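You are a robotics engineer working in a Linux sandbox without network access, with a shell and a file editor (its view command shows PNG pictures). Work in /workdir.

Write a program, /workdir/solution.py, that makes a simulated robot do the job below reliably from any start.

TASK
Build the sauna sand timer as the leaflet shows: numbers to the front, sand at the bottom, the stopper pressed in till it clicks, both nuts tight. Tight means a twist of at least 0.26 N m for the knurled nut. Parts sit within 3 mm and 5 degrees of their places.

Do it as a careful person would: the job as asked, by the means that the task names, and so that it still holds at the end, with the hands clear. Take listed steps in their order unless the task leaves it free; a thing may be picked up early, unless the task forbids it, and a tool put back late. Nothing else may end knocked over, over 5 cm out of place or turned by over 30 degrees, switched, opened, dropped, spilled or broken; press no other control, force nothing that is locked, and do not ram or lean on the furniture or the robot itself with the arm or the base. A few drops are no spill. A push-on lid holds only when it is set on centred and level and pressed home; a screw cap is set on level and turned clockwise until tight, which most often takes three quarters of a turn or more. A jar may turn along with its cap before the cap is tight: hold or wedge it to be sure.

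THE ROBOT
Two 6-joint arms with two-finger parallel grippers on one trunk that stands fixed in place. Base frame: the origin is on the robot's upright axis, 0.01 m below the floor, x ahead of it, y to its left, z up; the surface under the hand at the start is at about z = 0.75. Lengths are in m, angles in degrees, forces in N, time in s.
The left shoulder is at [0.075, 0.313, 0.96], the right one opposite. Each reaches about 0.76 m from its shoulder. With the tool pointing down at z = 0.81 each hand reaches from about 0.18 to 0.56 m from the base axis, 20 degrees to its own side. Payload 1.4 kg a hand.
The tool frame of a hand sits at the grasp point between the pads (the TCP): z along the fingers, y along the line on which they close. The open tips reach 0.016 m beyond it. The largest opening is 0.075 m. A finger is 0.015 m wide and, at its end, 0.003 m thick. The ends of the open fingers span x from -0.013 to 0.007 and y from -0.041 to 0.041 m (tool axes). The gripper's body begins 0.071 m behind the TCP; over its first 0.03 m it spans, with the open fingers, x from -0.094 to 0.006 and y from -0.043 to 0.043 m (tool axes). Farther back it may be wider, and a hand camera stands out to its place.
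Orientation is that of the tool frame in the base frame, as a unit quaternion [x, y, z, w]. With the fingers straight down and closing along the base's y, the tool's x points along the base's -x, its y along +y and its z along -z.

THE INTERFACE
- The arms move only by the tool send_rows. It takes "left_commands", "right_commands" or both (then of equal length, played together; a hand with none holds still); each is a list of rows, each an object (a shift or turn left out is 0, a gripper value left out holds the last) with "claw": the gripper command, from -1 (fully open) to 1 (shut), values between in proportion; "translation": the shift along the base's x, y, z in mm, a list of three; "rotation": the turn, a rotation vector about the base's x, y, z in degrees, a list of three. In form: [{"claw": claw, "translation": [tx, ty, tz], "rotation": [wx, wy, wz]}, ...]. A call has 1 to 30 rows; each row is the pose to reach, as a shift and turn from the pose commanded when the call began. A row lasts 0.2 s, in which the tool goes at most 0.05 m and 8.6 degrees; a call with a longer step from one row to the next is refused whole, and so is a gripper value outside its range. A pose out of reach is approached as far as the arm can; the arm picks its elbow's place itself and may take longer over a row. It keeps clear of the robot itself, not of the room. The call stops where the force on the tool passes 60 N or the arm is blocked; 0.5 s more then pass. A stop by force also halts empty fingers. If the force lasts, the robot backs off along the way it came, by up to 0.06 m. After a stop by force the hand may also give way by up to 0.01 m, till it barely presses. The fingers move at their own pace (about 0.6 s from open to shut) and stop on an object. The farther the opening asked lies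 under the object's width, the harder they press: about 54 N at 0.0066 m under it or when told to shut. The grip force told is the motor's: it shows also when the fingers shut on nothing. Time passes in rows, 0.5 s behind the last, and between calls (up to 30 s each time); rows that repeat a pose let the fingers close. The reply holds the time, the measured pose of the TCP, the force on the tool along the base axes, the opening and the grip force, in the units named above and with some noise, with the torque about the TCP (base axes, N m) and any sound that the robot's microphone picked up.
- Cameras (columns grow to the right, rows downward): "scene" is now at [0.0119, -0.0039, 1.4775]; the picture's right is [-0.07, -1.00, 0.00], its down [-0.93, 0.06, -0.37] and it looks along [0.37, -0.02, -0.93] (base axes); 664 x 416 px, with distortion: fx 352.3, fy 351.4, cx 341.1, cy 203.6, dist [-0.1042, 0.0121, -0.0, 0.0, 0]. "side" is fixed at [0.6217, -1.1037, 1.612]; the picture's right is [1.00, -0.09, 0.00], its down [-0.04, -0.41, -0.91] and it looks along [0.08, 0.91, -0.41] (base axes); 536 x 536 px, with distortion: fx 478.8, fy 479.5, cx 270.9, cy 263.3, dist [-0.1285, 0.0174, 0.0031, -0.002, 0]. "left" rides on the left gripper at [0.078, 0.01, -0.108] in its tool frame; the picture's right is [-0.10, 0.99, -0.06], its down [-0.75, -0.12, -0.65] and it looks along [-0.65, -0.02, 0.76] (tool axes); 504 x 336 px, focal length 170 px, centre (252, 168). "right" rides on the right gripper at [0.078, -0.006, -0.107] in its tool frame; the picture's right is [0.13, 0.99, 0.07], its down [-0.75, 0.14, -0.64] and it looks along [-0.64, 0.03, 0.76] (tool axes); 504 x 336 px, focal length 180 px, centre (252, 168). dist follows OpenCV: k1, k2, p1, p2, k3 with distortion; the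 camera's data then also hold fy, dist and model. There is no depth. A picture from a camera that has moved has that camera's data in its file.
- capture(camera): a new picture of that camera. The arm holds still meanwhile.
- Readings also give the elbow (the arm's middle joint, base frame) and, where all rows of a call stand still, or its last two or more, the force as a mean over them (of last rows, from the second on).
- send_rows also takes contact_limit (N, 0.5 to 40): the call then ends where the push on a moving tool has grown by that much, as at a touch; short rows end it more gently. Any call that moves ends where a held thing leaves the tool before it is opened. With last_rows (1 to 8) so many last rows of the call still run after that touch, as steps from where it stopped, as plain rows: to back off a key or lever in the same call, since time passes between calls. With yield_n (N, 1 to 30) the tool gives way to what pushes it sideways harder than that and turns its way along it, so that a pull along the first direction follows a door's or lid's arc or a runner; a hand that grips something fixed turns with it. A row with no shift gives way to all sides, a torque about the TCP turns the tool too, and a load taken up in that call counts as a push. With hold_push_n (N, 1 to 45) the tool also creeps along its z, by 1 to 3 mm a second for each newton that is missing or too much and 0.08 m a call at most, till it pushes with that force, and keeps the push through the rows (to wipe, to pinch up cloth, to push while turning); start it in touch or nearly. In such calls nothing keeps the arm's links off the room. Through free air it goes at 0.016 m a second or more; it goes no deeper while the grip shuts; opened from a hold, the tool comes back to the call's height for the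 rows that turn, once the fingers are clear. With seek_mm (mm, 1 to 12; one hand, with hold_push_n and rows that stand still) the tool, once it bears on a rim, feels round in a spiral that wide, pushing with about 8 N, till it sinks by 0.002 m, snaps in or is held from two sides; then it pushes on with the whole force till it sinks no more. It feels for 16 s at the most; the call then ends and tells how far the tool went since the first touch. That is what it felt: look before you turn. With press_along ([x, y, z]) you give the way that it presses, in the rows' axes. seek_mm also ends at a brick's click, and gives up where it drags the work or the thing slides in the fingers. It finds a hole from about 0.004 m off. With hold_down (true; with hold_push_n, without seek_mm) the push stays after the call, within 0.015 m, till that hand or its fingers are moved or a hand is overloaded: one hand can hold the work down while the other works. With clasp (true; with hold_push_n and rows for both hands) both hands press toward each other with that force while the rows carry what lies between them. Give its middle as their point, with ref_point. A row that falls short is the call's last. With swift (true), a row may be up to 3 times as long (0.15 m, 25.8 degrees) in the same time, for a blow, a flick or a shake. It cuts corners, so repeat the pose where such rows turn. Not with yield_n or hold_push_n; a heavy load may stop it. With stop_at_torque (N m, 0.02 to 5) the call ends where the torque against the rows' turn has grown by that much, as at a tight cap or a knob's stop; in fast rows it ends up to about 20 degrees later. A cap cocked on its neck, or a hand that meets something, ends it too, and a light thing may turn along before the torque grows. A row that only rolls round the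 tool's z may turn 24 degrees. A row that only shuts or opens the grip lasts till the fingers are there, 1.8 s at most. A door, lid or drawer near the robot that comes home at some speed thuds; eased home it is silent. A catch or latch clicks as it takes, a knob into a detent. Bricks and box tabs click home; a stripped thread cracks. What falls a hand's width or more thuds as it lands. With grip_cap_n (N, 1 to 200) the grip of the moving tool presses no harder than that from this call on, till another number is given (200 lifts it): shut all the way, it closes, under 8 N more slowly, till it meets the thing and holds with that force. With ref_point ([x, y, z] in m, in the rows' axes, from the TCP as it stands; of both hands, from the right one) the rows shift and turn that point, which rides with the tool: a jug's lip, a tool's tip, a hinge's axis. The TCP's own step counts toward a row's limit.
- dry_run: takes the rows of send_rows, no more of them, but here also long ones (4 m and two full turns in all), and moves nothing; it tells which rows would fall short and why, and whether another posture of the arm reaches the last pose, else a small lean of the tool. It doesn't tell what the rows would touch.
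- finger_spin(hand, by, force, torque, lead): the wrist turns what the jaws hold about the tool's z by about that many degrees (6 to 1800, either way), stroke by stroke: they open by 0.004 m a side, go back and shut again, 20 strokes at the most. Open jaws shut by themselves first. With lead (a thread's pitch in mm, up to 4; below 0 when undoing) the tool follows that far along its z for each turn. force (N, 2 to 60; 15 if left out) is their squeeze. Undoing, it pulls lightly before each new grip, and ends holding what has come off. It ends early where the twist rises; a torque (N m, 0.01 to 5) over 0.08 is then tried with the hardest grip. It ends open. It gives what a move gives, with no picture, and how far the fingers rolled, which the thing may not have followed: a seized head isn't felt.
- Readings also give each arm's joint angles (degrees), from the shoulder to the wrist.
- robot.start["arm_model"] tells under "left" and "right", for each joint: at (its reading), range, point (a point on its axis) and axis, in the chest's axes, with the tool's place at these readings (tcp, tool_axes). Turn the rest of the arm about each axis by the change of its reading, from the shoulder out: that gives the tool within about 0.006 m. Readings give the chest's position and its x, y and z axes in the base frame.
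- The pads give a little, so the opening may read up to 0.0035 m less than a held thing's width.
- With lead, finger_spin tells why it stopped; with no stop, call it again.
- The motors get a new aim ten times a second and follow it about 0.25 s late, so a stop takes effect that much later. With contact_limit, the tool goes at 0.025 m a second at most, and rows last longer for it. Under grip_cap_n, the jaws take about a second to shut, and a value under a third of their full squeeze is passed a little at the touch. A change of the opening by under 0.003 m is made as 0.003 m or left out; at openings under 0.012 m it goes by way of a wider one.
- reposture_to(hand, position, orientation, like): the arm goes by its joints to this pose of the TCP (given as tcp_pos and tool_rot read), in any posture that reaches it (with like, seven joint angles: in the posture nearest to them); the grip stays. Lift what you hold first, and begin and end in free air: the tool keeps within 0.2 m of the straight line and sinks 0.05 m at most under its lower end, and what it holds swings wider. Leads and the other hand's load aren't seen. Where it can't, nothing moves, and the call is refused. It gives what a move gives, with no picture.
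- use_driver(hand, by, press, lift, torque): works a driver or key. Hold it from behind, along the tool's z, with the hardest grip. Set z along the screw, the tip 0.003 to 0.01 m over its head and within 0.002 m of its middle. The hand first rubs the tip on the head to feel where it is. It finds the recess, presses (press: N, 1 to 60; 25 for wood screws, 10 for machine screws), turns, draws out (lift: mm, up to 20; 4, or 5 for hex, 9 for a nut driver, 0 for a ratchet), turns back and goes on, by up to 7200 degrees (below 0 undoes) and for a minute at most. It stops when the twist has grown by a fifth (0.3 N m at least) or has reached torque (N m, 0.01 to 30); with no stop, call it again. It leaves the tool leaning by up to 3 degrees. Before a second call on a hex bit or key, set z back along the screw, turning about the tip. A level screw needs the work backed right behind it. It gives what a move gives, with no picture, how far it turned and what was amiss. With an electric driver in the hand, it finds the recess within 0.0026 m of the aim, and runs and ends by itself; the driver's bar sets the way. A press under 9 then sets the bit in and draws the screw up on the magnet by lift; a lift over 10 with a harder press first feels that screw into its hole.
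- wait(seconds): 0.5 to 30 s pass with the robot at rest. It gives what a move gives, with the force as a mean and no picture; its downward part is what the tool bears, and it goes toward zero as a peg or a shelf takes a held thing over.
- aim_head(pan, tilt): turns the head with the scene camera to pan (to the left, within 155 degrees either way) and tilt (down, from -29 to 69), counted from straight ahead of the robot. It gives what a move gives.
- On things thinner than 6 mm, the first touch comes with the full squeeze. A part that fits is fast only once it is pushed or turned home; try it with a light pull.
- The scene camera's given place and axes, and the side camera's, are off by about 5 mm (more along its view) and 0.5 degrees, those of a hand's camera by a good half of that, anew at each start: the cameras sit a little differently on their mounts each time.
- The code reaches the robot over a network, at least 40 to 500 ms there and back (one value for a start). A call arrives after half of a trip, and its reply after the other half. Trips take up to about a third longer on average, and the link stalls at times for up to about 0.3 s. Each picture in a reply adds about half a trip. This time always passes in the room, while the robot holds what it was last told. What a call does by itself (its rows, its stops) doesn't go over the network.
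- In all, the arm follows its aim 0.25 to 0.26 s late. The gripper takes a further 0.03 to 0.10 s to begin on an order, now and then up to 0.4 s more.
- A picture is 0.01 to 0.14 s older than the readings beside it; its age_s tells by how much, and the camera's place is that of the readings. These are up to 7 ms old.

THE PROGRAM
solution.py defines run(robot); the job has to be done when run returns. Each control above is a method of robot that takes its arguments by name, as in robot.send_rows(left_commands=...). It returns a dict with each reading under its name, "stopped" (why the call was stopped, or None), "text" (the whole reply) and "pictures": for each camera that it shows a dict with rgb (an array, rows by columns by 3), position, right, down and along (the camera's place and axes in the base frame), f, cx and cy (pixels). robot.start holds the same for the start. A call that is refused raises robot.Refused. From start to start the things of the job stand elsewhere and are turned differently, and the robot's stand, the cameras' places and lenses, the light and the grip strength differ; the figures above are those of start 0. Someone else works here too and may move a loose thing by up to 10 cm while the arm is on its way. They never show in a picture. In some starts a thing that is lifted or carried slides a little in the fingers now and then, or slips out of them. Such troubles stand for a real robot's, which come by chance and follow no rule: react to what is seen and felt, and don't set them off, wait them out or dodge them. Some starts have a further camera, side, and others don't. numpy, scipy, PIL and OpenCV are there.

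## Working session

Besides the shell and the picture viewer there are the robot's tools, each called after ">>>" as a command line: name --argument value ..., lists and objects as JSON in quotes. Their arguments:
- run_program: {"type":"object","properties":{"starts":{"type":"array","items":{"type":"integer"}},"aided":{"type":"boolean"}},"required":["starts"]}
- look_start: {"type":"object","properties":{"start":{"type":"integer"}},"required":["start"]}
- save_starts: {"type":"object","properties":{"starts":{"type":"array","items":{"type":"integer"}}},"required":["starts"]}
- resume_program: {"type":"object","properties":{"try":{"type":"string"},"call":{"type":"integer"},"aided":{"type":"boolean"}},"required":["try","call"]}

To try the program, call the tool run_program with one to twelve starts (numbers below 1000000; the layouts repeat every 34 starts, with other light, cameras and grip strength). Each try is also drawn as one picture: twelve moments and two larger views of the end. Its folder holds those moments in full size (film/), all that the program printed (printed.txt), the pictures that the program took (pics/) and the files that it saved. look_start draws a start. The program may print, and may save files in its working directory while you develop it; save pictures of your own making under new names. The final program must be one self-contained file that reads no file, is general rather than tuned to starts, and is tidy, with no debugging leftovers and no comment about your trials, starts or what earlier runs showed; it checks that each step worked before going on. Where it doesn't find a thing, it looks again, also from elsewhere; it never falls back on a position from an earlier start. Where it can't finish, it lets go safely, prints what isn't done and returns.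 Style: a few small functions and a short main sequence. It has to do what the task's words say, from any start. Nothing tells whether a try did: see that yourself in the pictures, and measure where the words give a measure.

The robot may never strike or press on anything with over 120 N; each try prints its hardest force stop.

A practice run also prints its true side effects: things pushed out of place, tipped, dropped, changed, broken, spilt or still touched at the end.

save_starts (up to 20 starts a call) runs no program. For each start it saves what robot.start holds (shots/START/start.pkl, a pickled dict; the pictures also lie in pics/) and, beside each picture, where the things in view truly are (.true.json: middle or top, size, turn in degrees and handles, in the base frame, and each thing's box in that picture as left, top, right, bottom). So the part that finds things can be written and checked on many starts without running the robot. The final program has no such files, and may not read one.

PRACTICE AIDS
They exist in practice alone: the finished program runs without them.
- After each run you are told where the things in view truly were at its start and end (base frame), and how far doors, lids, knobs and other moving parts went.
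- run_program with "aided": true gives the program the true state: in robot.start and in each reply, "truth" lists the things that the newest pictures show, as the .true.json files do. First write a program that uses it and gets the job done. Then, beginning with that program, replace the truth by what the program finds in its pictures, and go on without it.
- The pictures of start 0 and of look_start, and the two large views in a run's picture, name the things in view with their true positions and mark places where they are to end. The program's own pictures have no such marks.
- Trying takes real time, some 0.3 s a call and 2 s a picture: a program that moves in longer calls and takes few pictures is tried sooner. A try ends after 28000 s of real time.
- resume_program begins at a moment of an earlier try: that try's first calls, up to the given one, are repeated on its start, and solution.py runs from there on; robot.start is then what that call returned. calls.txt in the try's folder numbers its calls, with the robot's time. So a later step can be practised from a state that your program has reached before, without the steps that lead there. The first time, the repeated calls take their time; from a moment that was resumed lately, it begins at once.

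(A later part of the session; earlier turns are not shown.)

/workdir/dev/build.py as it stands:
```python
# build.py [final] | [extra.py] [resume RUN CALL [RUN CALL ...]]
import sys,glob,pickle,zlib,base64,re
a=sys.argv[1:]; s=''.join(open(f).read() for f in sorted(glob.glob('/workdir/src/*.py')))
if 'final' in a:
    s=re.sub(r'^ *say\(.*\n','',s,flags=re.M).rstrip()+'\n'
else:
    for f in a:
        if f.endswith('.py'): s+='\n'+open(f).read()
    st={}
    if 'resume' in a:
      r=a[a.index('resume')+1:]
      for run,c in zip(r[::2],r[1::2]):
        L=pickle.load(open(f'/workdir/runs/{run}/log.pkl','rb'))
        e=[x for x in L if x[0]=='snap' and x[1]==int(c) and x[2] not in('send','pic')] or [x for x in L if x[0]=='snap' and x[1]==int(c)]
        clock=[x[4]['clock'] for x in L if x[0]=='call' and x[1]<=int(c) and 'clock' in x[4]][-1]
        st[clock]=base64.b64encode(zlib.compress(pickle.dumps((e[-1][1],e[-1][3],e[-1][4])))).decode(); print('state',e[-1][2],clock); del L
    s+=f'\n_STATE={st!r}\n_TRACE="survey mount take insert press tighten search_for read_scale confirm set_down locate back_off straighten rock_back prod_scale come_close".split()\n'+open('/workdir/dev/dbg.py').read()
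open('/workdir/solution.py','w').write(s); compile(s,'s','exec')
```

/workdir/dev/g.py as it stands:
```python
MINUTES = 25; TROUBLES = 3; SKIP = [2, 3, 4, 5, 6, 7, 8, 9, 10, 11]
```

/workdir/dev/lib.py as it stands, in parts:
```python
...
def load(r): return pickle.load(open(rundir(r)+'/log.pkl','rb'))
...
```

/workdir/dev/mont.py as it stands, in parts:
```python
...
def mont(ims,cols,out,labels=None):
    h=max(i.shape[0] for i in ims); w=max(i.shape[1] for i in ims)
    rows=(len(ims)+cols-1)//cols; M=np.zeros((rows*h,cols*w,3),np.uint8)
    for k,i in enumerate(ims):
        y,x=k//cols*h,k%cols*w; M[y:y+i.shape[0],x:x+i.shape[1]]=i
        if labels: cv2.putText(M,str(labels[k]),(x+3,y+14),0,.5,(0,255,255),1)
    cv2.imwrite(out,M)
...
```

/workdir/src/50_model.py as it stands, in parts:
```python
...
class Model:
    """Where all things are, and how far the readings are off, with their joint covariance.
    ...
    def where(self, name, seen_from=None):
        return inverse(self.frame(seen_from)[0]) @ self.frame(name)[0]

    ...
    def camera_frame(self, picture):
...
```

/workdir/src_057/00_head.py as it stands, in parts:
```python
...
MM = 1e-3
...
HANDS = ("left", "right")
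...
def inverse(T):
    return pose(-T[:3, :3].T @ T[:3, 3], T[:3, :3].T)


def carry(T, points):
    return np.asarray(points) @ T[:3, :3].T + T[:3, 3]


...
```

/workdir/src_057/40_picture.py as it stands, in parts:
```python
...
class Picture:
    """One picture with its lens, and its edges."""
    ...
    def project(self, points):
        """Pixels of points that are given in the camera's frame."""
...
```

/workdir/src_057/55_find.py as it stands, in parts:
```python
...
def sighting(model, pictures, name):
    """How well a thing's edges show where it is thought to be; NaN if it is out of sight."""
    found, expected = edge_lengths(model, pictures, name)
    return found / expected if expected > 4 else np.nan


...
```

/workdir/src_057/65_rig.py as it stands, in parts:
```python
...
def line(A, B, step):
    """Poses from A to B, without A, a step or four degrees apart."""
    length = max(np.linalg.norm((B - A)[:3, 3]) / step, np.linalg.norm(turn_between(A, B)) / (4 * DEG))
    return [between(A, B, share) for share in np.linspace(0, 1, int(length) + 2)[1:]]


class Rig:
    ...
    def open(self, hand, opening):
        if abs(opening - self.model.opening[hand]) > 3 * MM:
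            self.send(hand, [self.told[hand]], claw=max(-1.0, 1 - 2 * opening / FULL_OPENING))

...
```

View /workdir/pics/b.png

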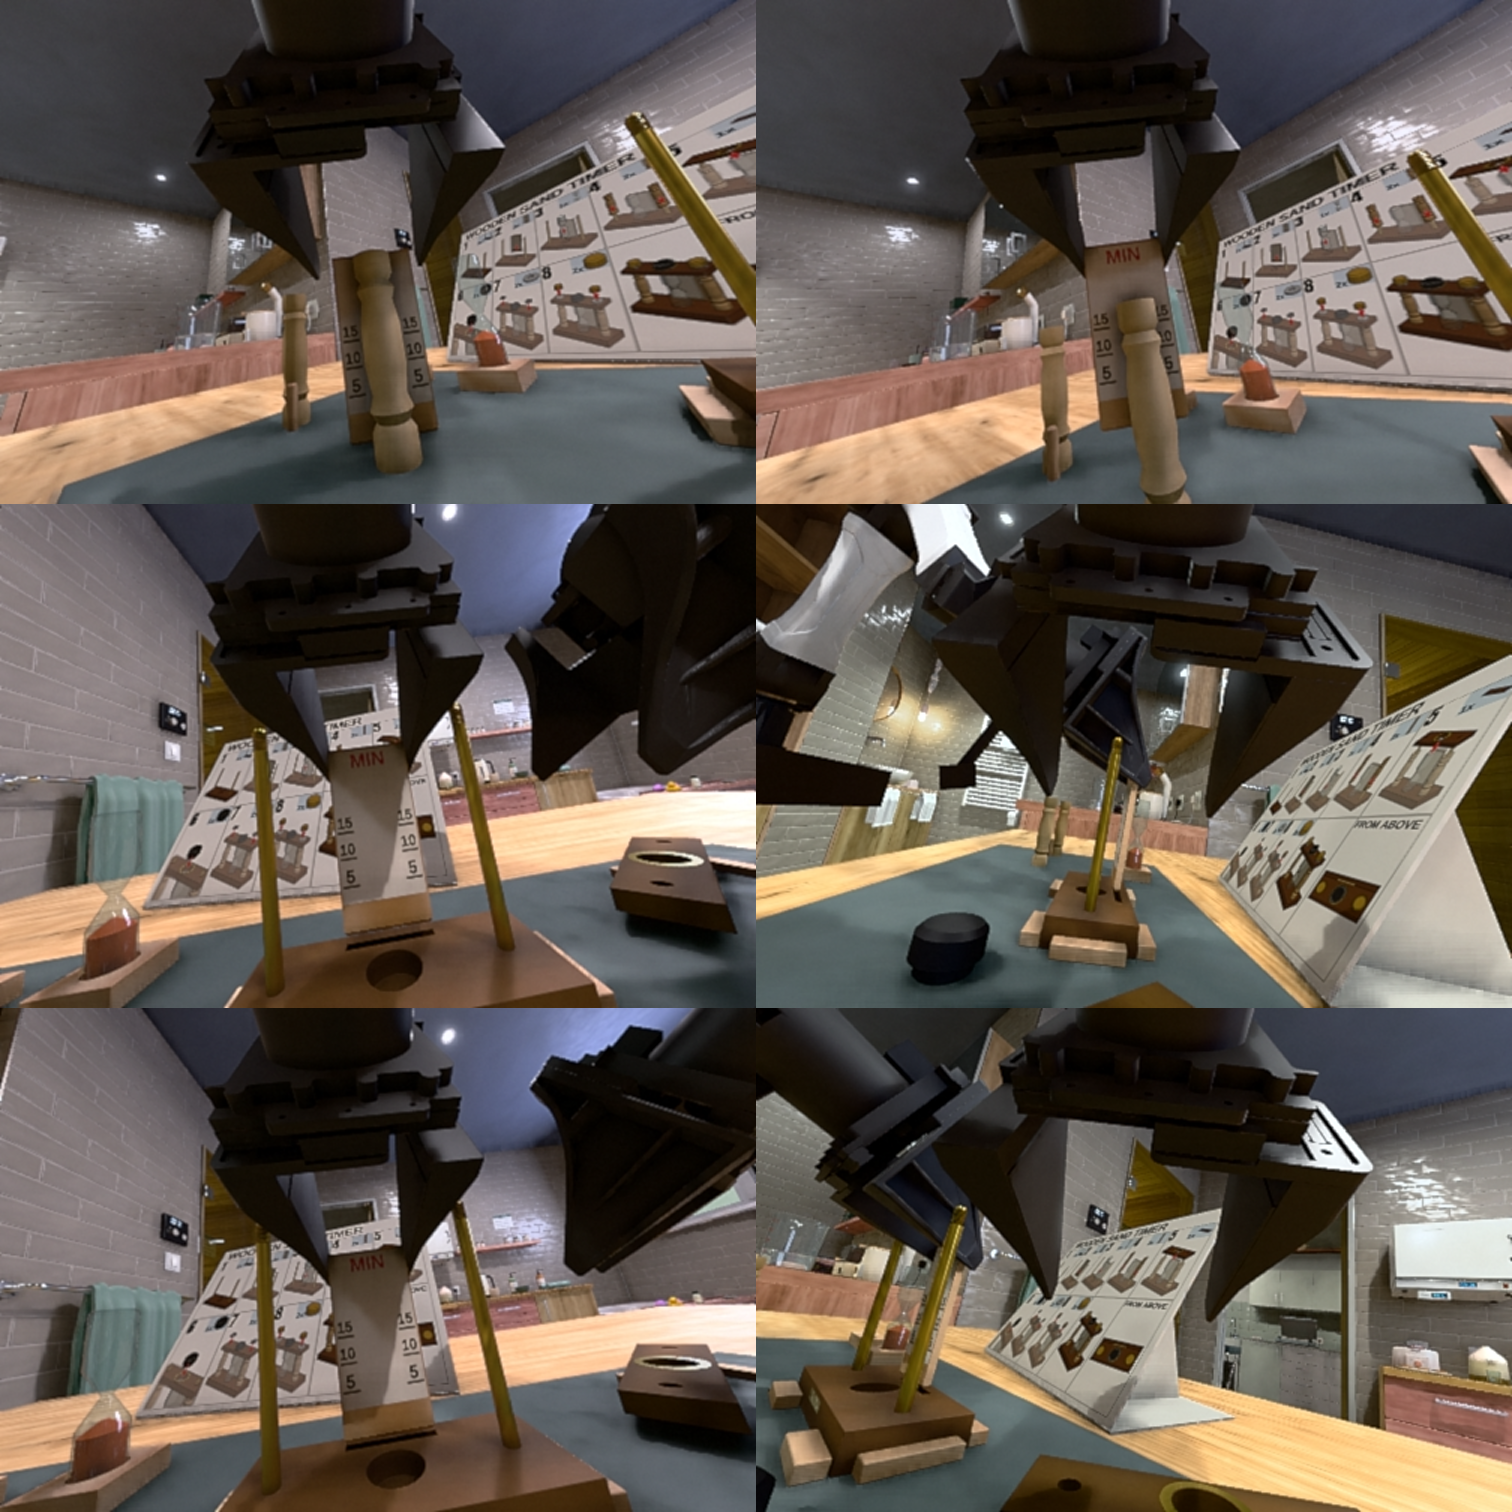

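```bash
cd /workdir/dev; cat t_held3.py; for s in 56 25 43; do echo == $s; grep -c tap ../runs/058_start$s/log.txt; grep "SHIFTED\|rests\|lean \|!" ../runs/058_start$s/log.txt | cut -c1-120; done; python build.py g.py; ls -d ../runs/*/log.pkl | cut -d/ -f3 | tr '\n' ' '
```

```text
from lib import *
np.set_printoptions(precision=0,suppress=True,linewidth=200)
D=pickle.load(open('/tmp/held_all.pkl','rb'))[int(sys.argv[1])::2]
for r,c,n,v,shots,tr in D:
    m=Model(); vars(m).update(v); pics=[Picture(*s) for s in shots]; mid=lambda t:carry(t.where(n),KIT[n].middle*t.size)
    ts=[t['centre'] for t in tr if kind(n) in t['name'].split()]
    true=min(ts,key=lambda t:np.linalg.norm(t-mid(m))) if ts else mid(m)*np.nan
    T=[m]+[refit(m,pics,n,SLIP*k) for k in((1,1,1,1,1,1),(3,1,3,1,1,1),(3,3,3,3,3,3))]; f=[edge_lengths(t,pics,n)[0] for t in T]
    if max(f)>1.12*f[0]+1 and max(np.linalg.norm(mid(t)-mid(m)) for t,x in zip(T,f) if x>1.12*f[0]+1)>2.5*MM or abs((mid(m)-true)[2])>6*MM:
        print(r,c,n,len(pics),*[f'| {x:.0f} {sighting(t,pics,n):.2f} {(mid(t)-true)/MM}' for x,t in zip(f,T)],flush=True)
== 56
2
[23] SHIFTED scale (-0.5 -0.6 -0.1) (-1.2 0.3 1.6)
[74] SHIFTED scale (-0.5 -0.2 2.3) (-0.7 -0.6 -0.9)
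[88] rests (-218.5 -47.5 -0.8) (9.7 0.3)
[96] SHIFTED scale (-5.4 0.0 0.3) (0.1 1.2 -1.4)
[122] SHIFTED scale (0.7 -0.3 -2.1) (-1.9 1.7 -1.2)
[134] lean 0.17 0.74
== 25
12
[23] SHIFTED scale (0.3 0.1 -0.0) (-0.6 0.1 4.2)
[70] SHIFTED scale (-0.1 -2.3 -1.0) (-0.2 0.1 1.6)
[77] SHIFTED scale (-0.4 0.0 1.2) (-0.1 0.4 -0.2)
[83] SHIFTED scale (-4.5 -0.1 3.2) (0.1 -4.9 -0.2)
[92] rests (-146.3 -47.7 -0.4) (-12.1 -0.0)
[109] SHIFTED scale (4.3 0.1 -0.9) (-0.2 -2.8 1.1)
[122] SHIFTED scale (-0.8 -0.1 2.5) (-1.5 0.4 -2.4)
[176] lean 0.01 0.88
== 43
3
[23] SHIFTED scale (-0.4 -0.7 -0.1) (-0.8 0.2 3.8)
[72] SHIFTED scale (-0.3 -0.0 0.7) (-0.3 0.2 -0.3)
[87] rests (-151.1 -52.9 0.6) (-11.0 3.1)
[95] SHIFTED scale (-0.8 0.9 -0.3) (0.7 -0.2 -0.7)
[102] SHIFTED scale (0.1 -0.8 -1.9) (-0.0 -0.7 -2.2)
[110] SHIFTED scale (-1.9 0.2 -0.1) (0.1 2.7 0.2)
[118] SHIFTED scale (0.8 -0.4 -2.1) (-6.7 0.2 -1.8)
[140] lean -0.05 0.66
018_start28 018_start29 019_start28 019_start29 020_start29 021_start28 022_start28 023_start28 024_start28 025_start28 026_start28 027_start28 028_start28 030_start1 030_start28 037_start28 038_start1 038_start28 039_start1 039_start28 040_start1 040_start28 041_start1 042_start28 043_start1 044_start28 045_start46 045_start47 046_start48 046_start49 048_start40 048_start80 049_start40 050_start50 050_start53 051_start37 051_start38 051_start39 051_start41 052_start39 053_start39 054_start39 055_start114 055_start37 055_start43 055_start56 055_start73 055_start74 056_start114 056_start37 056_start43 056_start56 057_start114 057_start37 057_start43 057_start56 058_start25 058_start37 058_start43 058_start56 a_1 a_28 b_1 b_28 
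```

>>> run_program --starts '[37,17,114,23]' --aided true

```text
start 37: the program ran to its end; ended at 341 s after 138 calls; force stops 0; side effects: none; picture: runs/059_start37/film.png
truly, at the start (base frame, m): minute scale middle [0.596, 0.372, 0.811], turned 86.0 degrees; sand glass middle [0.591, 0.27, 0.815], turned 57.0 degrees; spindle middle [0.476, 0.381, 0.806], turned 88.0 degrees; spindle middle [0.443, 0.274, 0.806], turned 76.0 degrees; timer crossbar middle [0.566, -0.108, 0.774], turned -57.0 degrees; timer washer middle [0.483, -0.123, 0.769], turned 92.0 degrees; timer washer middle [0.479, -0.189, 0.769], turned 62.0 degrees; rubber stopper middle [0.456, -0.002, 0.77], turned -92.0 degrees; knurled nut middle [0.414, -0.134, 0.768], turned -28.0 degrees; knurled nut middle [0.397, -0.17, 0.768], turned 163.0 degrees
truly, at the end (base frame, m): minute scale middle [0.544, 0.096, 0.816], turned 87.0 degrees; sand glass middle [0.591, 0.27, 0.815], turned 57.0 degrees; spindle middle [0.476, 0.381, 0.806], turned 88.0 degrees; spindle middle [0.461, 0.278, 0.806], turned 80.0 degrees; timer crossbar middle [0.566, -0.108, 0.774], turned -57.0 degrees; timer washer middle [0.483, -0.123, 0.769], turned 92.0 degrees; timer washer middle [0.479, -0.189, 0.769], turned 62.0 degrees; rubber stopper middle [0.456, -0.002, 0.77], turned -92.0 degrees; knurled nut middle [0.414, -0.134, 0.768], turned -28.0 degrees; knurled nut middle [0.397, -0.17, 0.768], turned 163.0 degrees
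The sand timer is built.

start 17: the program ran to its end; ended at 372 s after 159 calls; force stops 0; side effects: none; picture: runs/059_start17/film.png
truly, at the start (base frame, m): minute scale middle [0.654, 0.212, 0.794], turned 76.0 degrees; sand glass middle [0.628, 0.113, 0.799], turned 76.0 degrees; spindle middle [0.524, 0.252, 0.79], turned -174.0 degrees; spindle middle [0.487, 0.151, 0.79], turned -74.0 degrees; timer crossbar middle [0.539, -0.271, 0.757], turned 109.0 degrees; timer washer middle [0.45, -0.255, 0.753], turned -97.0 degrees; timer washer middle [0.434, -0.316, 0.753], turned 82.0 degrees; rubber stopper middle [0.422, -0.123, 0.754], turned 171.0 degrees; knurled nut middle [0.396, -0.234, 0.751], turned 96.0 degrees; knurled nut middle [0.338, -0.281, 0.751], turned 10.0 degrees; timer base middle [0.534, -0.046, 0.811], turned -104.0 degrees; sand timer kit board middle [0.504, -0.038, 0.752], turned -104.0 degrees
truly, at the end (base frame, m): minute scale middle [0.553, -0.05, 0.8], turned -105.0 degrees; sand glass middle [0.628, 0.113, 0.799], turned 76.0 degrees; spindle middle [0.524, 0.252, 0.79], turned -174.0 degrees; spindle middle [0.501, 0.144, 0.79], turned -78.0 degrees; timer crossbar middle [0.539, -0.271, 0.757], turned 109.0 degrees; timer washer middle [0.45, -0.255, 0.753], turned -97.0 degrees; timer washer middle [0.434, -0.316, 0.753], turned 82.0 degrees; rubber stopper middle [0.422, -0.123, 0.754], turned 171.0 degrees; knurled nut middle [0.396, -0.234, 0.751], turned 96.0 degrees; knurled nut middle [0.338, -0.281, 0.751], turned 10.0 degrees
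The sand timer is built.

start 114: the program ran to its end; ended at 1002 s after 472 calls; force stops 0; side effects: none; picture: runs/059_start114/film.png
truly, at the start (base frame, m): minute scale middle [0.554, 0.362, 0.811], turned 99.0 degrees; sand glass middle [0.571, 0.255, 0.816], turned 73.0 degrees; spindle middle [0.399, 0.344, 0.806], turned -130.0 degrees; spindle middle [0.438, 0.215, 0.806], turned -127.0 degrees; timer crossbar middle [0.634, -0.139, 0.772], turned 102.0 degrees; timer washer middle [0.552, -0.175, 0.768], turned 118.0 degrees; timer washer middle [0.565, -0.243, 0.768], turned 98.0 degrees; rubber stopper middle [0.516, -0.108, 0.769], turned -38.0 degrees; knurled nut middle [0.458, -0.16, 0.766], turned -44.0 degrees; knurled nut middle [0.469, -0.244, 0.766], turned -160.0 degrees
truly, at the end (base frame, m): minute scale middle [0.565, 0.065, 0.817], turned -81.0 degrees; sand glass middle [0.571, 0.255, 0.816], turned 73.0 degrees; spindle middle [0.399, 0.344, 0.806], turned -130.0 degrees; spindle middle [0.436, 0.234, 0.806], turned -127.0 degrees; timer crossbar middle [0.634, -0.139, 0.772], turned 102.0 degrees; timer washer middle [0.553, -0.175, 0.768], turned 118.0 degrees; timer washer middle [0.565, -0.243, 0.768], turned 98.0 degrees; rubber stopper middle [0.516, -0.108, 0.769], turned -38.0 degrees; knurled nut middle [0.458, -0.16, 0.766], turned -44.0 degrees; knurled nut middle [0.469, -0.244, 0.766], turned -160.0 degrees
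Scale: the scale doesn't go in.
Scale: the scale doesn't go in.
The sand timer is built.

start 23: the program ran to its end; ended at 571 s after 268 calls; force stops 0; side effects: none; picture: runs/059_start23/film.png
truly, at the start (base frame, m): minute scale middle [0.617, 0.128, 0.797], turned 68.0 degrees; sand glass middle [0.619, 0.028, 0.804], turned -35.0 degrees; spindle middle [0.509, 0.133, 0.795], turned 153.0 degrees; spindle middle [0.482, 0.069, 0.795], turned 68.0 degrees; timer crossbar middle [0.556, -0.37, 0.761], turned -146.0 degrees; timer washer middle [0.448, -0.354, 0.757], turned 97.0 degrees; timer washer middle [0.433, -0.419, 0.757], turned -86.0 degrees; rubber stopper middle [0.437, -0.234, 0.758], turned -64.0 degrees; knurled nut middle [0.348, -0.33, 0.756], turned 54.0 degrees; knurled nut middle [0.339, -0.403, 0.756], turned 62.0 degrees; sand timer kit board middle [0.497, -0.131, 0.756], turned -102.0 degrees; timer base middle [0.528, -0.137, 0.817], turned -102.0 degrees
truly, at the end (base frame, m): minute scale middle [0.547, -0.141, 0.805], turned -102.0 degrees; sand glass middle [0.619, 0.028, 0.804], turned -35.0 degrees; spindle middle [0.509, 0.133, 0.795], turned 153.0 degrees; spindle middle [0.489, 0.056, 0.795], turned 65.0 degrees; timer crossbar middle [0.556, -0.37, 0.761], turned -146.0 degrees; timer washer middle [0.448, -0.354, 0.757], turned 97.0 degrees; timer washer middle [0.433, -0.419, 0.757], turned -86.0 degrees; rubber stopper middle [0.437, -0.234, 0.758], turned -64.0 degrees; knurled nut middle [0.348, -0.33, 0.756], turned 54.0 degrees; knurled nut middle [0.339, -0.403, 0.756], turned 62.0 degrees
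The sand timer is built.
```

```bash
cd /workdir/dev; for s in 37 114 23 17; do echo == $s; grep -c tap ../runs/059_start$s/log.txt; grep "SHIFTED\|rests\|lean \|!\|marks\|grip scale\|insert scale" ../runs/059_start$s/log.txt | cut -c1-100; done; echo; grep -h "marks" ../runs/0[345]*/log.txt | awk '{print $4}' | sort -n | uniq -c | awk '{printf "%s:%s ", $2, $1}'
```

```text
== 37
4
[23] marks 1.0 0.02 -0.08
[60] grip scale left 0.08 0.0 46.86 58.0
[66] SHIFTED scale (-0.0 2.6 0.1) (-0.3 0.1 4.9)
[81] SHIFTED scale (0.4 -0.0 -1.5) (0.1 -0.6 -0.0)
[90] rests (-207.2 -46.0 0.1) (9.4 0.2)
[97] marks -1.0 0.08 0.3
[97] grip scale left 0.32 0.32 46.53 58.0
[108] > insert scale
[134] lean -2.69 0.38
[134] ! straighten scale the scale can't be seen in its slot
== 114
74
[23] SHIFTED scale (-0.1 -0.9 -0.4) (-1.7 0.2 2.8)
[23] marks 1.0 0.02 -0.06
[58] grip scale left 0.29 0.0 49.01 66.0
[81] SHIFTED scale (-0.1 -0.2 0.3) (0.3 0.1 0.2)
[86] rests (-213.9 -33.0 0.3) (10.7 -5.7)
[95] marks 1.0 0.24 0.01
[95] grip scale right 0.8 0.8 49.01 26.0
[108] > insert scale
[115] SHIFTED scale (-0.2 0.0 1.5) (-3.4 0.2 -1.7)
[207] ! insert scale the scale doesn't go in
[207] ! mount scale the scale doesn't go in
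[210] > insert scale
[324] ! insert scale the scale doesn't go in
[324] ! mount scale the scale doesn't go in
[343] rests (-170.3 -76.1 -0.1) (-4.5 9.9)
[361] SHIFTED scale (-0.9 -1.9 -0.9) (-0.1 -2.7 -14.0)
[361] marks 1.0 0.01 -0.01
[361] grip scale left 0.23 0.0 48.82 74.0
[368] SHIFTED scale (0.0 3.2 -0.8) (2.8 3.6 11.3)
[377] SHIFTED scale (-0.1 0.1 0.4) (-0.1 -0.2 0.2)
[391] rests (-212.7 -32.6 -0.6) (11.3 -6.8)
[400] marks 1.0 0.05 -0.42
[400] grip scale left 0.46 0.46 48.84 50.0
[407] SHIFTED scale (1.4 -0.6 -2.0) (-0.4 -1.7 1.0)
[415] > insert scale
[470] lean -1.02 0.64
== 23
2
[23] SHIFTED scale (1.6 5.1 -0.4) (-0.5 -0.2 4.1)
[23] marks 1.0 0.02 0.3
[59] grip scale left 0.28 0.0 47.51 50.0
[88] rests (-147.5 -48.8 0.5) (-13.0 0.1)
[96] SHIFTED scale (-2.6 0.1 -0.8) (-0.5 -2.5 -2.5)
[96] marks 1.0 0.18 0.21
[96] grip scale right 0.82 0.82 47.5 18.0
[108] SHIFTED scale (-0.6 0.1 0.2) (0.9 0.5 0.2)
[108] > insert scale
[128] SHIFTED scale (-0.1 1.3 1.9) (2.3 0.2 -0.8)
[132] lean -4.82 0.64
[146] lean -2.37 0.67
[149] lean -0.04 0.68
[153] lean -4.99 0.58
[168] lean -1.69 0.65
[171] lean 0.48 0.65
[175] lean -4.82 0.59
[190] lean -1.79 0.67
[193] lean -0.19 0.67
[197] lean -5.17 0.6
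[212] lean -1.16 0.7
[215] lean -1.2 0.69
[218] lean 1.04 0.67
[222] lean -5.47 0.61
[237] lean -0.8 0.69
[241] lean -4.89 0.6
[255] lean -3.44 0.65
[258] lean -1.2 0.69
[261] lean 0.11 0.68
[265] lean 0.2 0.61
== 17
9
[24] SHIFTED scale (-0.2 -0.6 -0.0) (-1.1 0.2 1.6)
[24] marks 1.0 0.02 0.07
[64] grip scale left 0.24 0.0 46.51 50.0
[83] SHIFTED scale (0.2 -0.2 -2.1) (1.4 -2.6 0.2)
[87] SHIFTED scale (0.1 0.1 1.9) (-1.4 3.4 -0.0)
[93] rests (-149.5 -37.7 0.3) (-9.2 -2.5)
[101] marks 1.0 0.31 0.32
[101] grip scale right 0.79 0.79 46.55 18.0
[106] SHIFTED scale (-2.6 -1.2 -2.1) (0.5 -0.7 -0.6)
[114] SHIFTED scale (-1.5 0.2 0.4) (1.3 2.2 0.4)
[114] > insert scale
[122] SHIFTED scale (1.3 -0.2 0.3) (-1.5 -2.8 -0.1)
[127] SHIFTED scale (-1.9 0.6 3.1) (-1.8 -0.0 -0.4)
[143] SHIFTED scale (1.4 -0.1 0.1) (0.2 -2.4 0.3)
[151] SHIFTED scale (-1.2 2.6 -2.0) (0.3 0.5 -5.1)
[155] lean 0.95 0.78

0.01:14 0.02:32 0.03:11 0.04:2 0.05:1 0.06:1 0.08:1 0.1:4 0.11:3 0.12:5 0.14:2 0.15:2 0.17:2 0.18:1 0.19:1 0.2:1 0.21:3 0.24:2 0.27:1 0.3:1 0.31:1 0.35:1 0.36:1 
```

```bash
cd /workdir/dev; export OMP_NUM_THREADS=1 OPENBLAS_NUM_THREADS=1; awk -F'[][]' '$2>=100 && $2<=150 || $2>=207 && $2<=240' ../runs/059_start114/log.txt | grep -v "confirm" | cut -c1-130 | head -90; cat show.py
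```

```text
[100]    settle (1.5 -0.2 5.0) (0.6 -0.0 -0.2) (0.1 0.4 -0.1 0.2 0.0 -0.3)
[102] sight scale 0.8 0.82 72.1 74.08
[103]    settle (-1.6 -0.2 -2.4) (-0.2 -0.1 0.1) (0.0 0.3 -0.3 0.4 -0.1 -0.2)
[104]    settle (0.2 -1.1 -1.1) (-0.3 -0.1 -0.1) (0.1 0.4 -0.4 0.3 -0.2 -0.1)
[105] width 49.01 48.4 30.1
[108] held (-3.1 0.1 1.5) (-0.1 -0.7 0.6) at (-212.0 -88.1 15.7)
[108] sight scale 0.7 0.72 76.02 78.96
[108] sight scale 0.7 0.72 76.02 78.8
[108] spin 0.95
[108] > insert scale
[110] view 2.41
[112]    settle (-0.2 -1.5 0.6) (-0.1 0.1 -0.0) (0.1 0.2 -0.1 -0.2 0.0 0.0)
[115] held (-0.7 -1.5 2.9) (-0.6 -1.0 -0.9) at (2.1 -1.6 18.9)
[115] sight scale 0.65 0.71 101.14 109.21
[115] SHIFTED scale (-0.2 0.0 1.5) (-3.4 0.2 -1.7)
[115] sight scale 0.71 0.71 109.21 111.77
[116]    settle (1.0 1.0 0.8) (0.2 -0.2 -0.1) (0.1 0.1 -0.0 -0.1 -0.0 -0.0)
[119] held (0.1 -0.0 0.1) (-1.2 0.2 -0.7) at (-1.2 0.7 16.3)
[119] sight scale 0.69 0.72 108.75 112.01
[119] sight scale 0.69 0.71 108.75 110.94
[120] tap (0.0 0.0 0.0) (0.9 2.1 3.9) (0.7 -0.4 -0.1) (0.0 0.6 0.9)
[121]    lower (2.4 2.9 12.6) 16.42 (-1.6 -1.6 2.2)
[122] tap (-0.4 0.4 0.0) (1.6 1.6 4.0) (0.6 -0.4 0.0) (0.7 0.5 1.8)
[123]    lower (3.2 2.8 13.0) 16.89 (-0.5 -1.0 2.5)
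[124] tap (0.1 -0.8 0.0) (0.9 0.5 4.1) (0.5 -0.5 0.1) (0.0 0.8 1.4)
[125]    lower (2.8 2.0 12.6) 16.5 (-0.4 0.1 2.6)
[126] tap (0.6 0.8 0.0) (2.7 2.8 4.2) (0.5 -0.7 0.1) (0.4 -0.9 0.7)
[127]    lower (4.3 3.9 12.9) 16.87 (0.2 -0.5 2.3)
[128] tap (-1.1 -0.2 0.0) (0.8 0.7 4.0) (0.5 -0.7 -0.0) (-0.7 -0.4 1.9)
[129]    lower (2.5 1.9 12.8) 16.79 (0.0 0.7 1.9)
[130]    lower (3.8 3.2 12.6) 19.43 (0.5 -0.6 1.6)
[131]    lower (5.2 4.0 12.7) 22.4 (-0.6 -1.8 2.9)
[132] tap (1.0 -0.7 0.0) (3.4 0.5 4.0) (0.7 -0.7 -0.0) (0.6 -0.1 0.2)
[133]    lower (5.2 2.1 12.7) 16.68 (0.1 -0.2 1.3)
[134]    lower (6.4 2.9 12.7) 19.64 (-0.8 -0.3 3.1)
[135]    settle (0.4 -0.2 -0.1) (0.1 -0.2 0.0) (0.1 0.2 -0.3 0.2 -0.0 0.1)
[138] held (0.2 -0.3 -0.2) (-0.8 0.4 -0.7) at (0.0 0.2 19.1)
[138] sight scale 0.67 0.7 105.21 110.18
[138] sight scale 0.67 0.7 105.21 110.27
[139] tap (-0.0 0.0 0.0) (-0.2 0.3 3.4) (0.2 -0.0 0.0) (-0.4 0.1 0.4)
[140]    lower (2.2 1.5 12.5) 16.43 (0.1 -0.6 1.4)
[141]    lower (3.7 2.7 12.3) 19.09 (-0.3 -0.6 1.6)
[142]    lower (4.9 3.6 12.3) 21.95 (-0.2 -1.3 2.5)
[143] tap (-0.3 -0.5 0.0) (1.8 0.6 4.0) (0.6 -0.6 -0.0) (0.1 -0.5 1.2)
[144]    lower (3.1 1.5 12.2) 16.08 (-0.7 -1.0 1.0)
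[145]    lower (4.4 2.5 12.4) 19.15 (-0.4 -0.2 2.9)
[146] tap (0.7 0.3 0.0) (2.7 2.3 4.0) (0.4 -0.5 0.1) (-0.3 -0.1 1.1)
[147]    lower (3.9 3.1 12.4) 16.38 (0.6 0.3 2.5)
[148] tap (-0.9 0.4 0.0) (0.8 1.6 4.1) (0.5 -0.5 0.0) (-0.8 -0.7 2.4)
[149] tap (0.5 -1.0 0.0) (2.2 1.4 4.3) (0.7 -0.5 0.0) (0.8 0.9 0.9)
[150]    lower (4.0 2.5 12.4) 16.38 (-0.7 -0.2 2.3)
[207]    lower (3.7 1.5 12.5) 16.43 (-1.3 -0.1 3.0)
[207] ! insert scale the scale doesn't go in
[207] ! mount scale the scale doesn't go in
[207] > back_off
[210] > mount scale 10.6 min
[210] spin 0.49
[210] > insert scale
[212] view 2.32
[215]    settle (0.7 -0.3 1.2) (0.2 -0.2 0.0) (0.1 0.2 -0.4 0.4 0.0 0.1)
[218] held (4.5 -0.4 0.0) (0.7 1.1 -0.0) at (0.0 -2.3 21.9)
[218] sight scale 0.7 0.71 97.98 99.28
[218] sight scale 0.7 0.72 97.98 98.86
[219]    settle (-0.8 -0.9 -0.4) (-0.0 0.2 0.1) (0.1 0.3 -0.5 0.3 0.2 0.0)
[222] held (4.8 -0.5 -0.7) (0.4 1.2 -0.2) at (1.0 -2.1 15.9)
[222] sight scale 0.68 0.68 93.14 94.25
[222] sight scale 0.68 0.68 93.14 94.15
[223] tap (0.0 0.0 0.0) (2.4 0.6 3.5) (0.2 -0.6 -0.1) (0.3 -0.2 1.4)
[224]    lower (4.2 2.3 12.4) 16.29 (1.0 -0.5 1.8)
[225]    lower (5.1 2.9 12.3) 19.06 (-0.6 -0.3 1.7)
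[226]    lower (6.9 4.0 12.5) 22.22 (0.2 0.8 2.8)
[227] tap (-0.4 0.4 0.0) (1.9 2.0 3.4) (0.5 -0.6 -0.2) (-0.7 -0.4 0.8)
[228]    lower (2.6 2.7 12.2) 16.19 (-0.1 0.2 1.4)
[229]    lower (4.1 3.2 11.8) 18.68 (-2.5 -2.4 3.1)
[230] tap (0.1 -0.8 0.0) (2.5 2.1 3.4) (0.3 -0.6 -0.0) (0.5 0.5 1.4)
[231]    lower (3.1 2.5 11.8) 15.79 (-1.0 -0.6 2.3)
[232] tap (0.6 0.8 0.0) (2.2 2.7 3.3) (0.4 -0.4 -0.2) (-0.3 -0.8 1.0)
[233]    lower (3.7 3.5 12.6) 16.61 (-0.3 -0.9 1.1)
[234]    lower (4.7 4.8 12.4) 19.36 (0.8 0.9 2.4)
[235] tap (-1.1 -0.2 0.0) (-0.7 0.5 3.8) (0.1 -0.4 -0.2) (-0.1 -0.5 1.7)
[236]    lower (-0.4 1.2 12.3) 16.34 (-0.6 -0.9 2.6)
[237] tap (1.0 -0.7 0.0) (2.0 1.0 3.7) (0.2 -0.2 0.0) (-0.8 0.2 2.0)
[238]    lower (4.4 2.5 12.4) 16.39 (-0.3 -0.6 1.5)
[239]    lower (5.7 3.3 12.2) 19.14 (-0.7 -1.0 1.8)
[240]    lower (6.7 3.6 12.4) 22.22 (-0.1 0.3 2.1)
# show.py RUN first last [thing[:z_mm] zoom] [raw]  -> pics/b.png
from lib import *
a=[x for x in sys.argv[1:] if x not in('raw','both')]; L=load(a[0]); ims=[];lab=[]
for c,pic,s,tr in views(L):
    if (str(c) in a[1].split(",") if "," in a[1] else int(a[1])<=c<=int(a[2])):
        m=model_of(s); p=pic()
        for names in ([['mat'],m.things()] if 'both' in sys.argv else [['mat']] if 'raw' in sys.argv else [m.things()]):
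            if len(a)>3:
                n,*z=a[3].split(':'); at=np.array([float(x) for x in (['0','0']+z)[-3:]])*MM if z else KIT[n].middle
                ims.append(draw(m,p,names,float(a[4]),(carry(m.where(n),at*m.size),(360,360))))
            else: ims.append(cv2.resize(draw(m,p,names,1.4),(705,470)))
            lab.append(f'{c} {p.camera}')
mont(ims,4 if len(a)>3 else 2,'/workdir/pics/b.png',lab)
```

```bash
cd /workdir/dev; export OMP_NUM_THREADS=1 OPENBLAS_NUM_THREADS=1; python show.py 059_start114 "137,138,221,222," 0 scale:8 4 both; cat cmp.py; python cmp.py 059_start114 86 225 scale
```

```text
# cmp.py RUN first last name : model vs truth at each picture
from lib import *
np.set_printoptions(precision=0,suppress=True,linewidth=200)
L=load(sys.argv[1]); a=sys.argv[2:]
for lo,hi,n in zip(a[::3],a[1::3],a[2::3]):
  print('--',n); last=None
  for c,pic,s,tr in views(L):
    if int(lo)<=c<=int(hi) and tr:
        m=model_of(s); T=m.where(n); mid=carry(T,KIT[n].middle*m.size)
        ts=[t for t in tr if kind(n) in t['name'].split()]
        if not ts: continue
        t=min(ts,key=lambda t:np.linalg.norm(t['centre']-mid)); p=pic()
        row=(t['centre'],t['tilt'],m.parents[n],int(np.arccos(T[2,2].clip(-1,1))/DEG))
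        if row!=last: print(c,p.camera,t['centre'],t['yaw'],'tilt',t['tilt'],'| model',m.parents[n],(mid-t['centre'])/MM,'tilt',row[3],f'{sighting(m,[p],n):.2f}')
        last=row
-- scale
86 left [0.443, 0.253, 0.808] -19.0 tilt 13 | model board [-1.  0.  1.] tilt 12 0.80
108 right [0.441, 0.249, 0.832] -19.0 tilt 12 | model right [-1.  2.  1.] tilt 11 0.70
114 right [0.563, 0.064, 0.835] -80.0 tilt 1 | model right [1. 1. 2.] tilt 1 0.72
118 right [0.564, 0.066, 0.833] -85.0 tilt 0 | model right [1. 1. 2.] tilt 0 0.72
137 right [0.563, 0.066, 0.836] -86.0 tilt 0 | model right [1. 0. 2.] tilt 0 0.71
156 right [0.561, 0.065, 0.833] -86.0 tilt 0 | model right [-0.  1.  1.] tilt 0 0.71
179 right [0.563, 0.067, 0.839] -84.0 tilt 1 | model right [-1.  0.  2.] tilt 0 0.70
191 right [0.563, 0.066, 0.829] -83.0 tilt 0 | model right [2. 1. 3.] tilt 0 0.71
217 right [0.562, 0.065, 0.839] -86.0 tilt 1 | model right [0. 1. 2.] tilt 0 0.70
221 right [0.563, 0.065, 0.833] -85.0 tilt 0 | model right [-1. -0.  2.] tilt 0 0.67
```

View /workdir/pics/b.png

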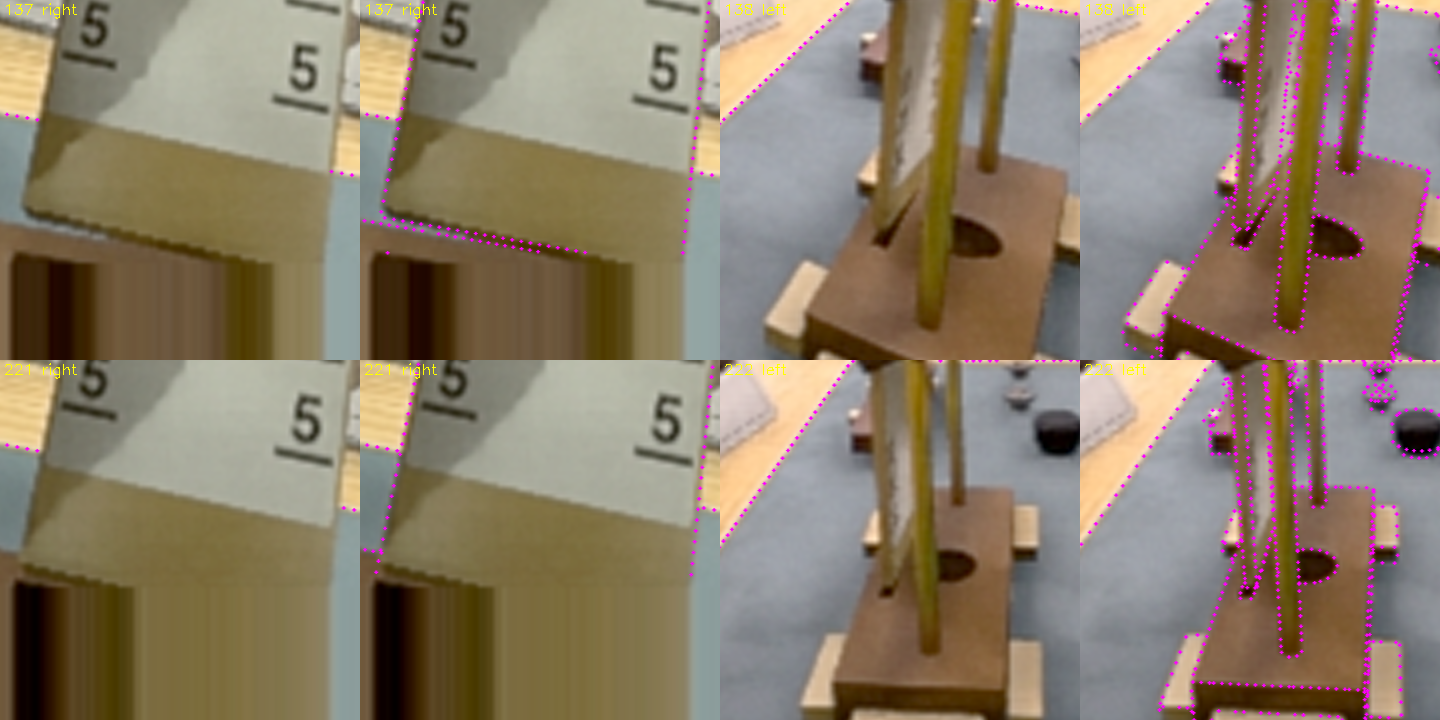

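```bash
cd /workdir/dev; export OMP_NUM_THREADS=1 OPENBLAS_NUM_THREADS=1; sed -n 20,75p ../src/20_shape.py; sed -n 1,81p ../src/40_picture.py | sed -n 28,81p; cat t_held.py | head -30
```

```text
        self.runs = np.vstack([self.runs, runs * MM])
        self.faces = np.vstack([self.faces, np.broadcast_to(faces, (len(starts), 2, 3))[edge]])
        self.sharp = np.append(self.sharp, np.full(len(edge), sharp))
        return self

    def solid(self, corners):
        hull = ConvexHull(np.asarray(corners) * MM)
        self.solids.append((hull.points[hull.vertices], np.unique(hull.equations.round(6), axis=0)))
        return self

    def hull(self, corners, sharp=True, spacing=None):
        hull = ConvexHull(corners)
        ends, faces = [], []
        for i, neighbours in enumerate(hull.neighbors):
            for corner, j in enumerate(neighbours):
                pair = hull.equations[[i, j], :3]
                if i < j and pair[0] @ pair[1] < 0.99999:
                    ends.append(hull.points[np.delete(hull.simplices[i], corner)])
                    faces.append(pair)
        ends = np.array(ends)
        return self.edges(ends[:, 0], ends[:, 1], faces, sharp, spacing).solid(corners)

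    def box(self, length, width, low, high, at=(0, 0), spacing=None):
        return self.hull(np.vstack([oblong(length, width, z, at) for z in (low, high)]), True, spacing)

    def outline(self, corners, spacing=None):
        """The rim of a hole or patch on a face that looks up."""
        return self.edges(corners, np.roll(corners, -1, 0), [UP, UP], True, spacing)

    def turned(self, profile, at=(0, 0), sides=32, opaque=True):
        """A body of revolution from (radius, height) pairs, foot first."""
        rings = [circle(r, z, at, sides) for r, z in profile]
        outward = unit(circle(1, 0, sides=sides) + np.roll(circle(1, 0, sides=sides), -1, 0))
        slopes = unit(np.diff([(0, profile[0][1]), *profile, (0, profile[-1][1])], axis=0))
        normals = [outward * dz - UP * dr for dr, dz in slopes]
        for i, ring in enumerate(rings):
            self.edges(ring, np.roll(ring, -1, 0), np.stack(normals[i:i + 2], 1),
                       slopes[i] @ slopes[i + 1] < 0.5)
        for low, high, normal in zip(rings, rings[1:], normals[1:]):
            if high[0, 2] > low[0, 2]:
                self.edges(low, high, np.stack([np.roll(normal, 1, 0), normal], 1), False)
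                if opaque:
                    self.solid(np.vstack([low[::2], high[::2]]))
        return self

    def gaps(self, points):
        """How far the points lie outside the solids at least."""
        return np.min([beyond(planes, points) for _, planes in self.solids], 0)

    @cached_property
    def corners(self):
        return np.vstack([corners for corners, _ in self.solids])

    @cached_property
    def bounds(self):
        """The planes of the box round the whole thing."""

    def edge_directions(self):
        """Per pixel, the doubled angle of the edge as a vector that is 1 long at a clear edge."""
        light = cv2.GaussianBlur(self.rgb.mean(2), (0, 0), 2)[..., None] + 40
        gx, gy = (cv2.Scharr(self.smooth, -1, *d) / 32 / light for d in ((1, 0), (0, 1)))
        xx, yy, xy = (gx * gx).sum(2), (gy * gy).sum(2), (gx * gy).sum(2)
        grain = np.dstack([xx - yy, 2 * xy]) / (xx + yy + 0.05 ** 2)[..., None]
        grain[[0, -1]] = grain[:, [0, -1]] = 0
        return grain

    def project(self, points):
        """Pixels of points that are given in the camera's frame."""
        flat = points[..., :2] / np.maximum(points[..., 2:], 1e-3)
        if self.distortion is not None:
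            k1, k2, p1, p2, k3 = self.distortion
            x, y = flat[..., :1], flat[..., 1:]
            r = x * x + y * y
            flat = (flat * (1 + k1 * r + k2 * r ** 2 + k3 * r ** 3 + 2 * p1 * y + 2 * p2 * x)
                    + r * [p2, p1])
        return flat * self.focal + self.centre

    def shows(self, uv, margin=3):
        return ((uv > margin) & (uv < self.size - 1 - margin)).all(-1)

    def match(self, uv, normals, blur=0):
        """How well the picture's edges at these pixels run across the normals, from -1 to 1."""
        if blur not in self.grains:
            self.grains[blur] = cv2.GaussianBlur(self.grains[0], (0, 0), blur)
        found = sample(self.grains[blur], uv)
        x, y = normals[..., 0], normals[..., 1]
        return found[..., 0] * (x * x - y * y) + found[..., 1] * 2 * x * y

    def mat_edge(self, uv, normals, blur):
        """How much cooler the colour is on the mat's side of these pixels than on the table's."""
        warmth = cv2.GaussianBlur(self.tint[..., 0].clip(-0.15, 0.25), (0, 0), blur)
        return 3 * (sample(warmth, uv - normals * blur) - sample(warmth, uv + normals * blur))

    def edges_across(self, uv, normals, reach, count=4):
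        """The clearest edges along each normal: their offsets in pixels, and their strengths."""
        steps = np.arange(-reach - 1, reach + 1.1, 0.5)
        lines = uv[:, None] + steps[:, None] * normals[:, None]
        along = (normals[:, ::-1] * [1, -1])[:, None]
        colours = sum(sample(self.smooth, lines + shift * along) for shift in (-0.8, 0, 0.8)) / 3
        slope = np.linalg.norm(colours[:, 2:] - colours[:, :-2], axis=2)
        before, peak, after = slope[:, :-2], slope[:, 1:-1], slope[:, 2:]
        offsets = steps[2:-2] + 0.25 * (after - before) / np.maximum(2 * peak - before - after, 1e-6)
        contrast = peak / (colours[:, 2:-2].mean(2) + 40)
        strengths = (np.clip(self.match(lines[:, 2:-2], normals[:, None]), 0, 1) ** 2
                     * contrast / (contrast + 0.1) * ((peak > before) & (peak >= after)))
        best = np.argsort(-strengths, axis=1)[:, :count]
        return (np.clip(np.take_along_axis(offsets, best, 1), -2 * reach, 2 * reach),
                np.take_along_axis(strengths, best, 1))


# t_held.py RUN call name : many-start fits of a held part
from lib import *
np.set_printoptions(precision=1,suppress=True,linewidth=200)
def event(L,c):
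    "model after the look that ends at call c, and its pictures"
    pics=[]
    for e in L:
        if e[0]=='call' and e[1] in (c-1,c) and e[2]=='capture': pics.append(Picture(e[3]['camera'],e[4]['pictures'][e[3]['camera']]))
    s=next(x for x in L if x[0]=='snap' and x[1]>=c and x[2] in('send','end'))
    return model_of(s),pics,s[4]
if __name__=='__main__':
  L=load(sys.argv[1]); n=sys.argv[2]
  for c in map(int,sys.argv[3:]):
    m,pics,d=event(L,c); P=inverse(place_of(m,n))
    def rep(t): return f"{edge_lengths(t,pics,n)[0]:.0f} "+' '.join('%.0f/%.0f'%edge_lengths(t,[p],n) for p in pics)+f" foot {(P@t.where(n))[:3,3]/MM} turn {to_step(P@t.where(n))[3:]/DEG}"
    print(c,'now',rep(m)); out=[]; rng=np.random.default_rng(0); t0=time.process_time()
    for i in range(40):
        t=m.copy(); t.unsettle(n,SLIP); T=PINCH@from_step(rng.normal(size=6)*SLIP*.6)@inverse(PINCH)@m.values[n]
        step=np.zeros(len(t.spread)); step[t.slots[n]]=to_step(inverse(m.values[n])@T)
        t.fit(pics,[n],step=step); out.append((edge_lengths(t,pics,n)[0],t))
    out.sort(key=score_of,reverse=True); print(time.process_time()-t0)
    for s,t in out[:20:2]: print('   ',rep(t))
```

```bash
cd /workdir/dev; export OMP_NUM_THREADS=1 OPENBLAS_NUM_THREADS=1; cat > mk_scale.py <<'EOF'
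# collects every look that concerns the scale -> /workdir/dev/scale_looks.pkl
from lib import *
import os
D=pickle.load(open('scale_looks.pkl','rb')) if os.path.exists('scale_looks.pkl') else []
have={d['run'] for d in D}
for f in sorted(glob.glob('/workdir/runs/0[4-9]*/log.pkl')):
    r=f.split('/')[-2]
    if r in have or r[:3]<'045' or r[:3] in('049','052','053','054'): continue
    L=pickle.load(open(f,'rb')); tag=''; cur=None; n0=len(D); last=None
    for e in L:
        if e[0]=='snap' and e[2] not in('send','pic','end') and not e[2].startswith(('confirm','come_close','locate')): tag=e[2]
        if e[0]=='snap' and e[2]=='pic' and cur is None and 'scale' in tag: cur=dict(run=r,tag=tag,before=e[3],rig=e[4],shots=[],truth=None)
        if e[0]=='call' and e[2]=='capture':
            t=[t for t in e[4].get('truth') or [] if t['name']=='minute scale']
            if t: last=t[0]
            if cur:
                cur['shots'].append((e[3]['camera'],e[4]['pictures'][e[3]['camera']])); cur['call']=e[1]
                if t: cur['truth']=t[0]
        if e[0]=='snap' and e[2] in('send','end') and cur:
            cur['after']=e[3]; D.append(cur); cur=None
    print(r,len(D)-n0,end='; ',flush=True)
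pickle.dump(D,open('scale_looks.pkl','wb'))
import collections; print(collections.Counter((d['tag'],d['before']['parents']['scale'] in HANDS,d['truth'] is not None) for d in D))
EOF
python mk_scale.py; cat > t_face.py <<'EOF'
from lib import *
D=pickle.load(open('scale_looks.pkl','rb')); ims=[];lab=[];seen=set()
for d in D:
    m=Model(); vars(m).update(d['after'])
    if m.parents['scale'] not in HANDS or d['run'] in seen: continue
    p=Picture(*d['shots'][0]); T=inverse(m.camera_frame(p)[0])@m.where('scale'); eye=inverse(T)[:3,3]
    if eye[1]>-.06 or sighting(m,[p],'scale')<.72: continue
    x,z=np.meshgrid(np.arange(-30,30,.2),np.arange(112,-6,-.2)); P=np.dstack([x,0*x-2.5,z])*MM*m.size
    uv=p.project(carry(T,P)).astype(np.float32)
    ims.append(cv2.remap(p.rgb[...,::-1].astype(np.uint8),uv[...,0],uv[...,1],cv2.INTER_CUBIC)); lab.append(f"{d['run']} {d['call']}"); seen.add(d['run'])
    for zz in (0,14,106): cv2.line(ims[-1],(0,int((112-zz)*5)),(18,int((112-zz)*5)),(255,0,255))
print(len(ims)); mont(ims[-10:],5,'/workdir/pics/b.png',lab[-10:])
EOF
python t_face.py
```

```text
045_start46 17; 045_start47 18; 046_start48 19; 046_start49 14; 048_start40 28; 048_start80 24; 050_start50 36; 050_start53 45; 051_start37 31; 051_start38 50; 051_start39 50; 051_start41 54; 055_start114 38; 055_start37 47; 055_start43 28; 055_start56 25; 055_start73 17; 055_start74 17; 056_start114 16; 056_start37 34; 056_start43 27; 056_start56 27; 057_start114 32; 057_start37 8; 057_start43 10; 057_start56 32; Traceback (most recent call last):
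  File "/workdir/dev/mk_scale.py", line 9, in <module>
    L=pickle.load(open(f,'rb')); tag=''; cur=None; n0=len(D); last=None
EOFError: Ran out of input
Traceback (most recent call last):
  File "/workdir/dev/t_face.py", line 2, in <module>
    D=pickle.load(open('scale_looks.pkl','rb')); ims=[];lab=[];seen=set()
                  ~~~~^^^^^^^^^^^^^^^^^^^^^^^^
FileNotFoundError: [Errno 2] No such file or directory: 'scale_looks.pkl'
```

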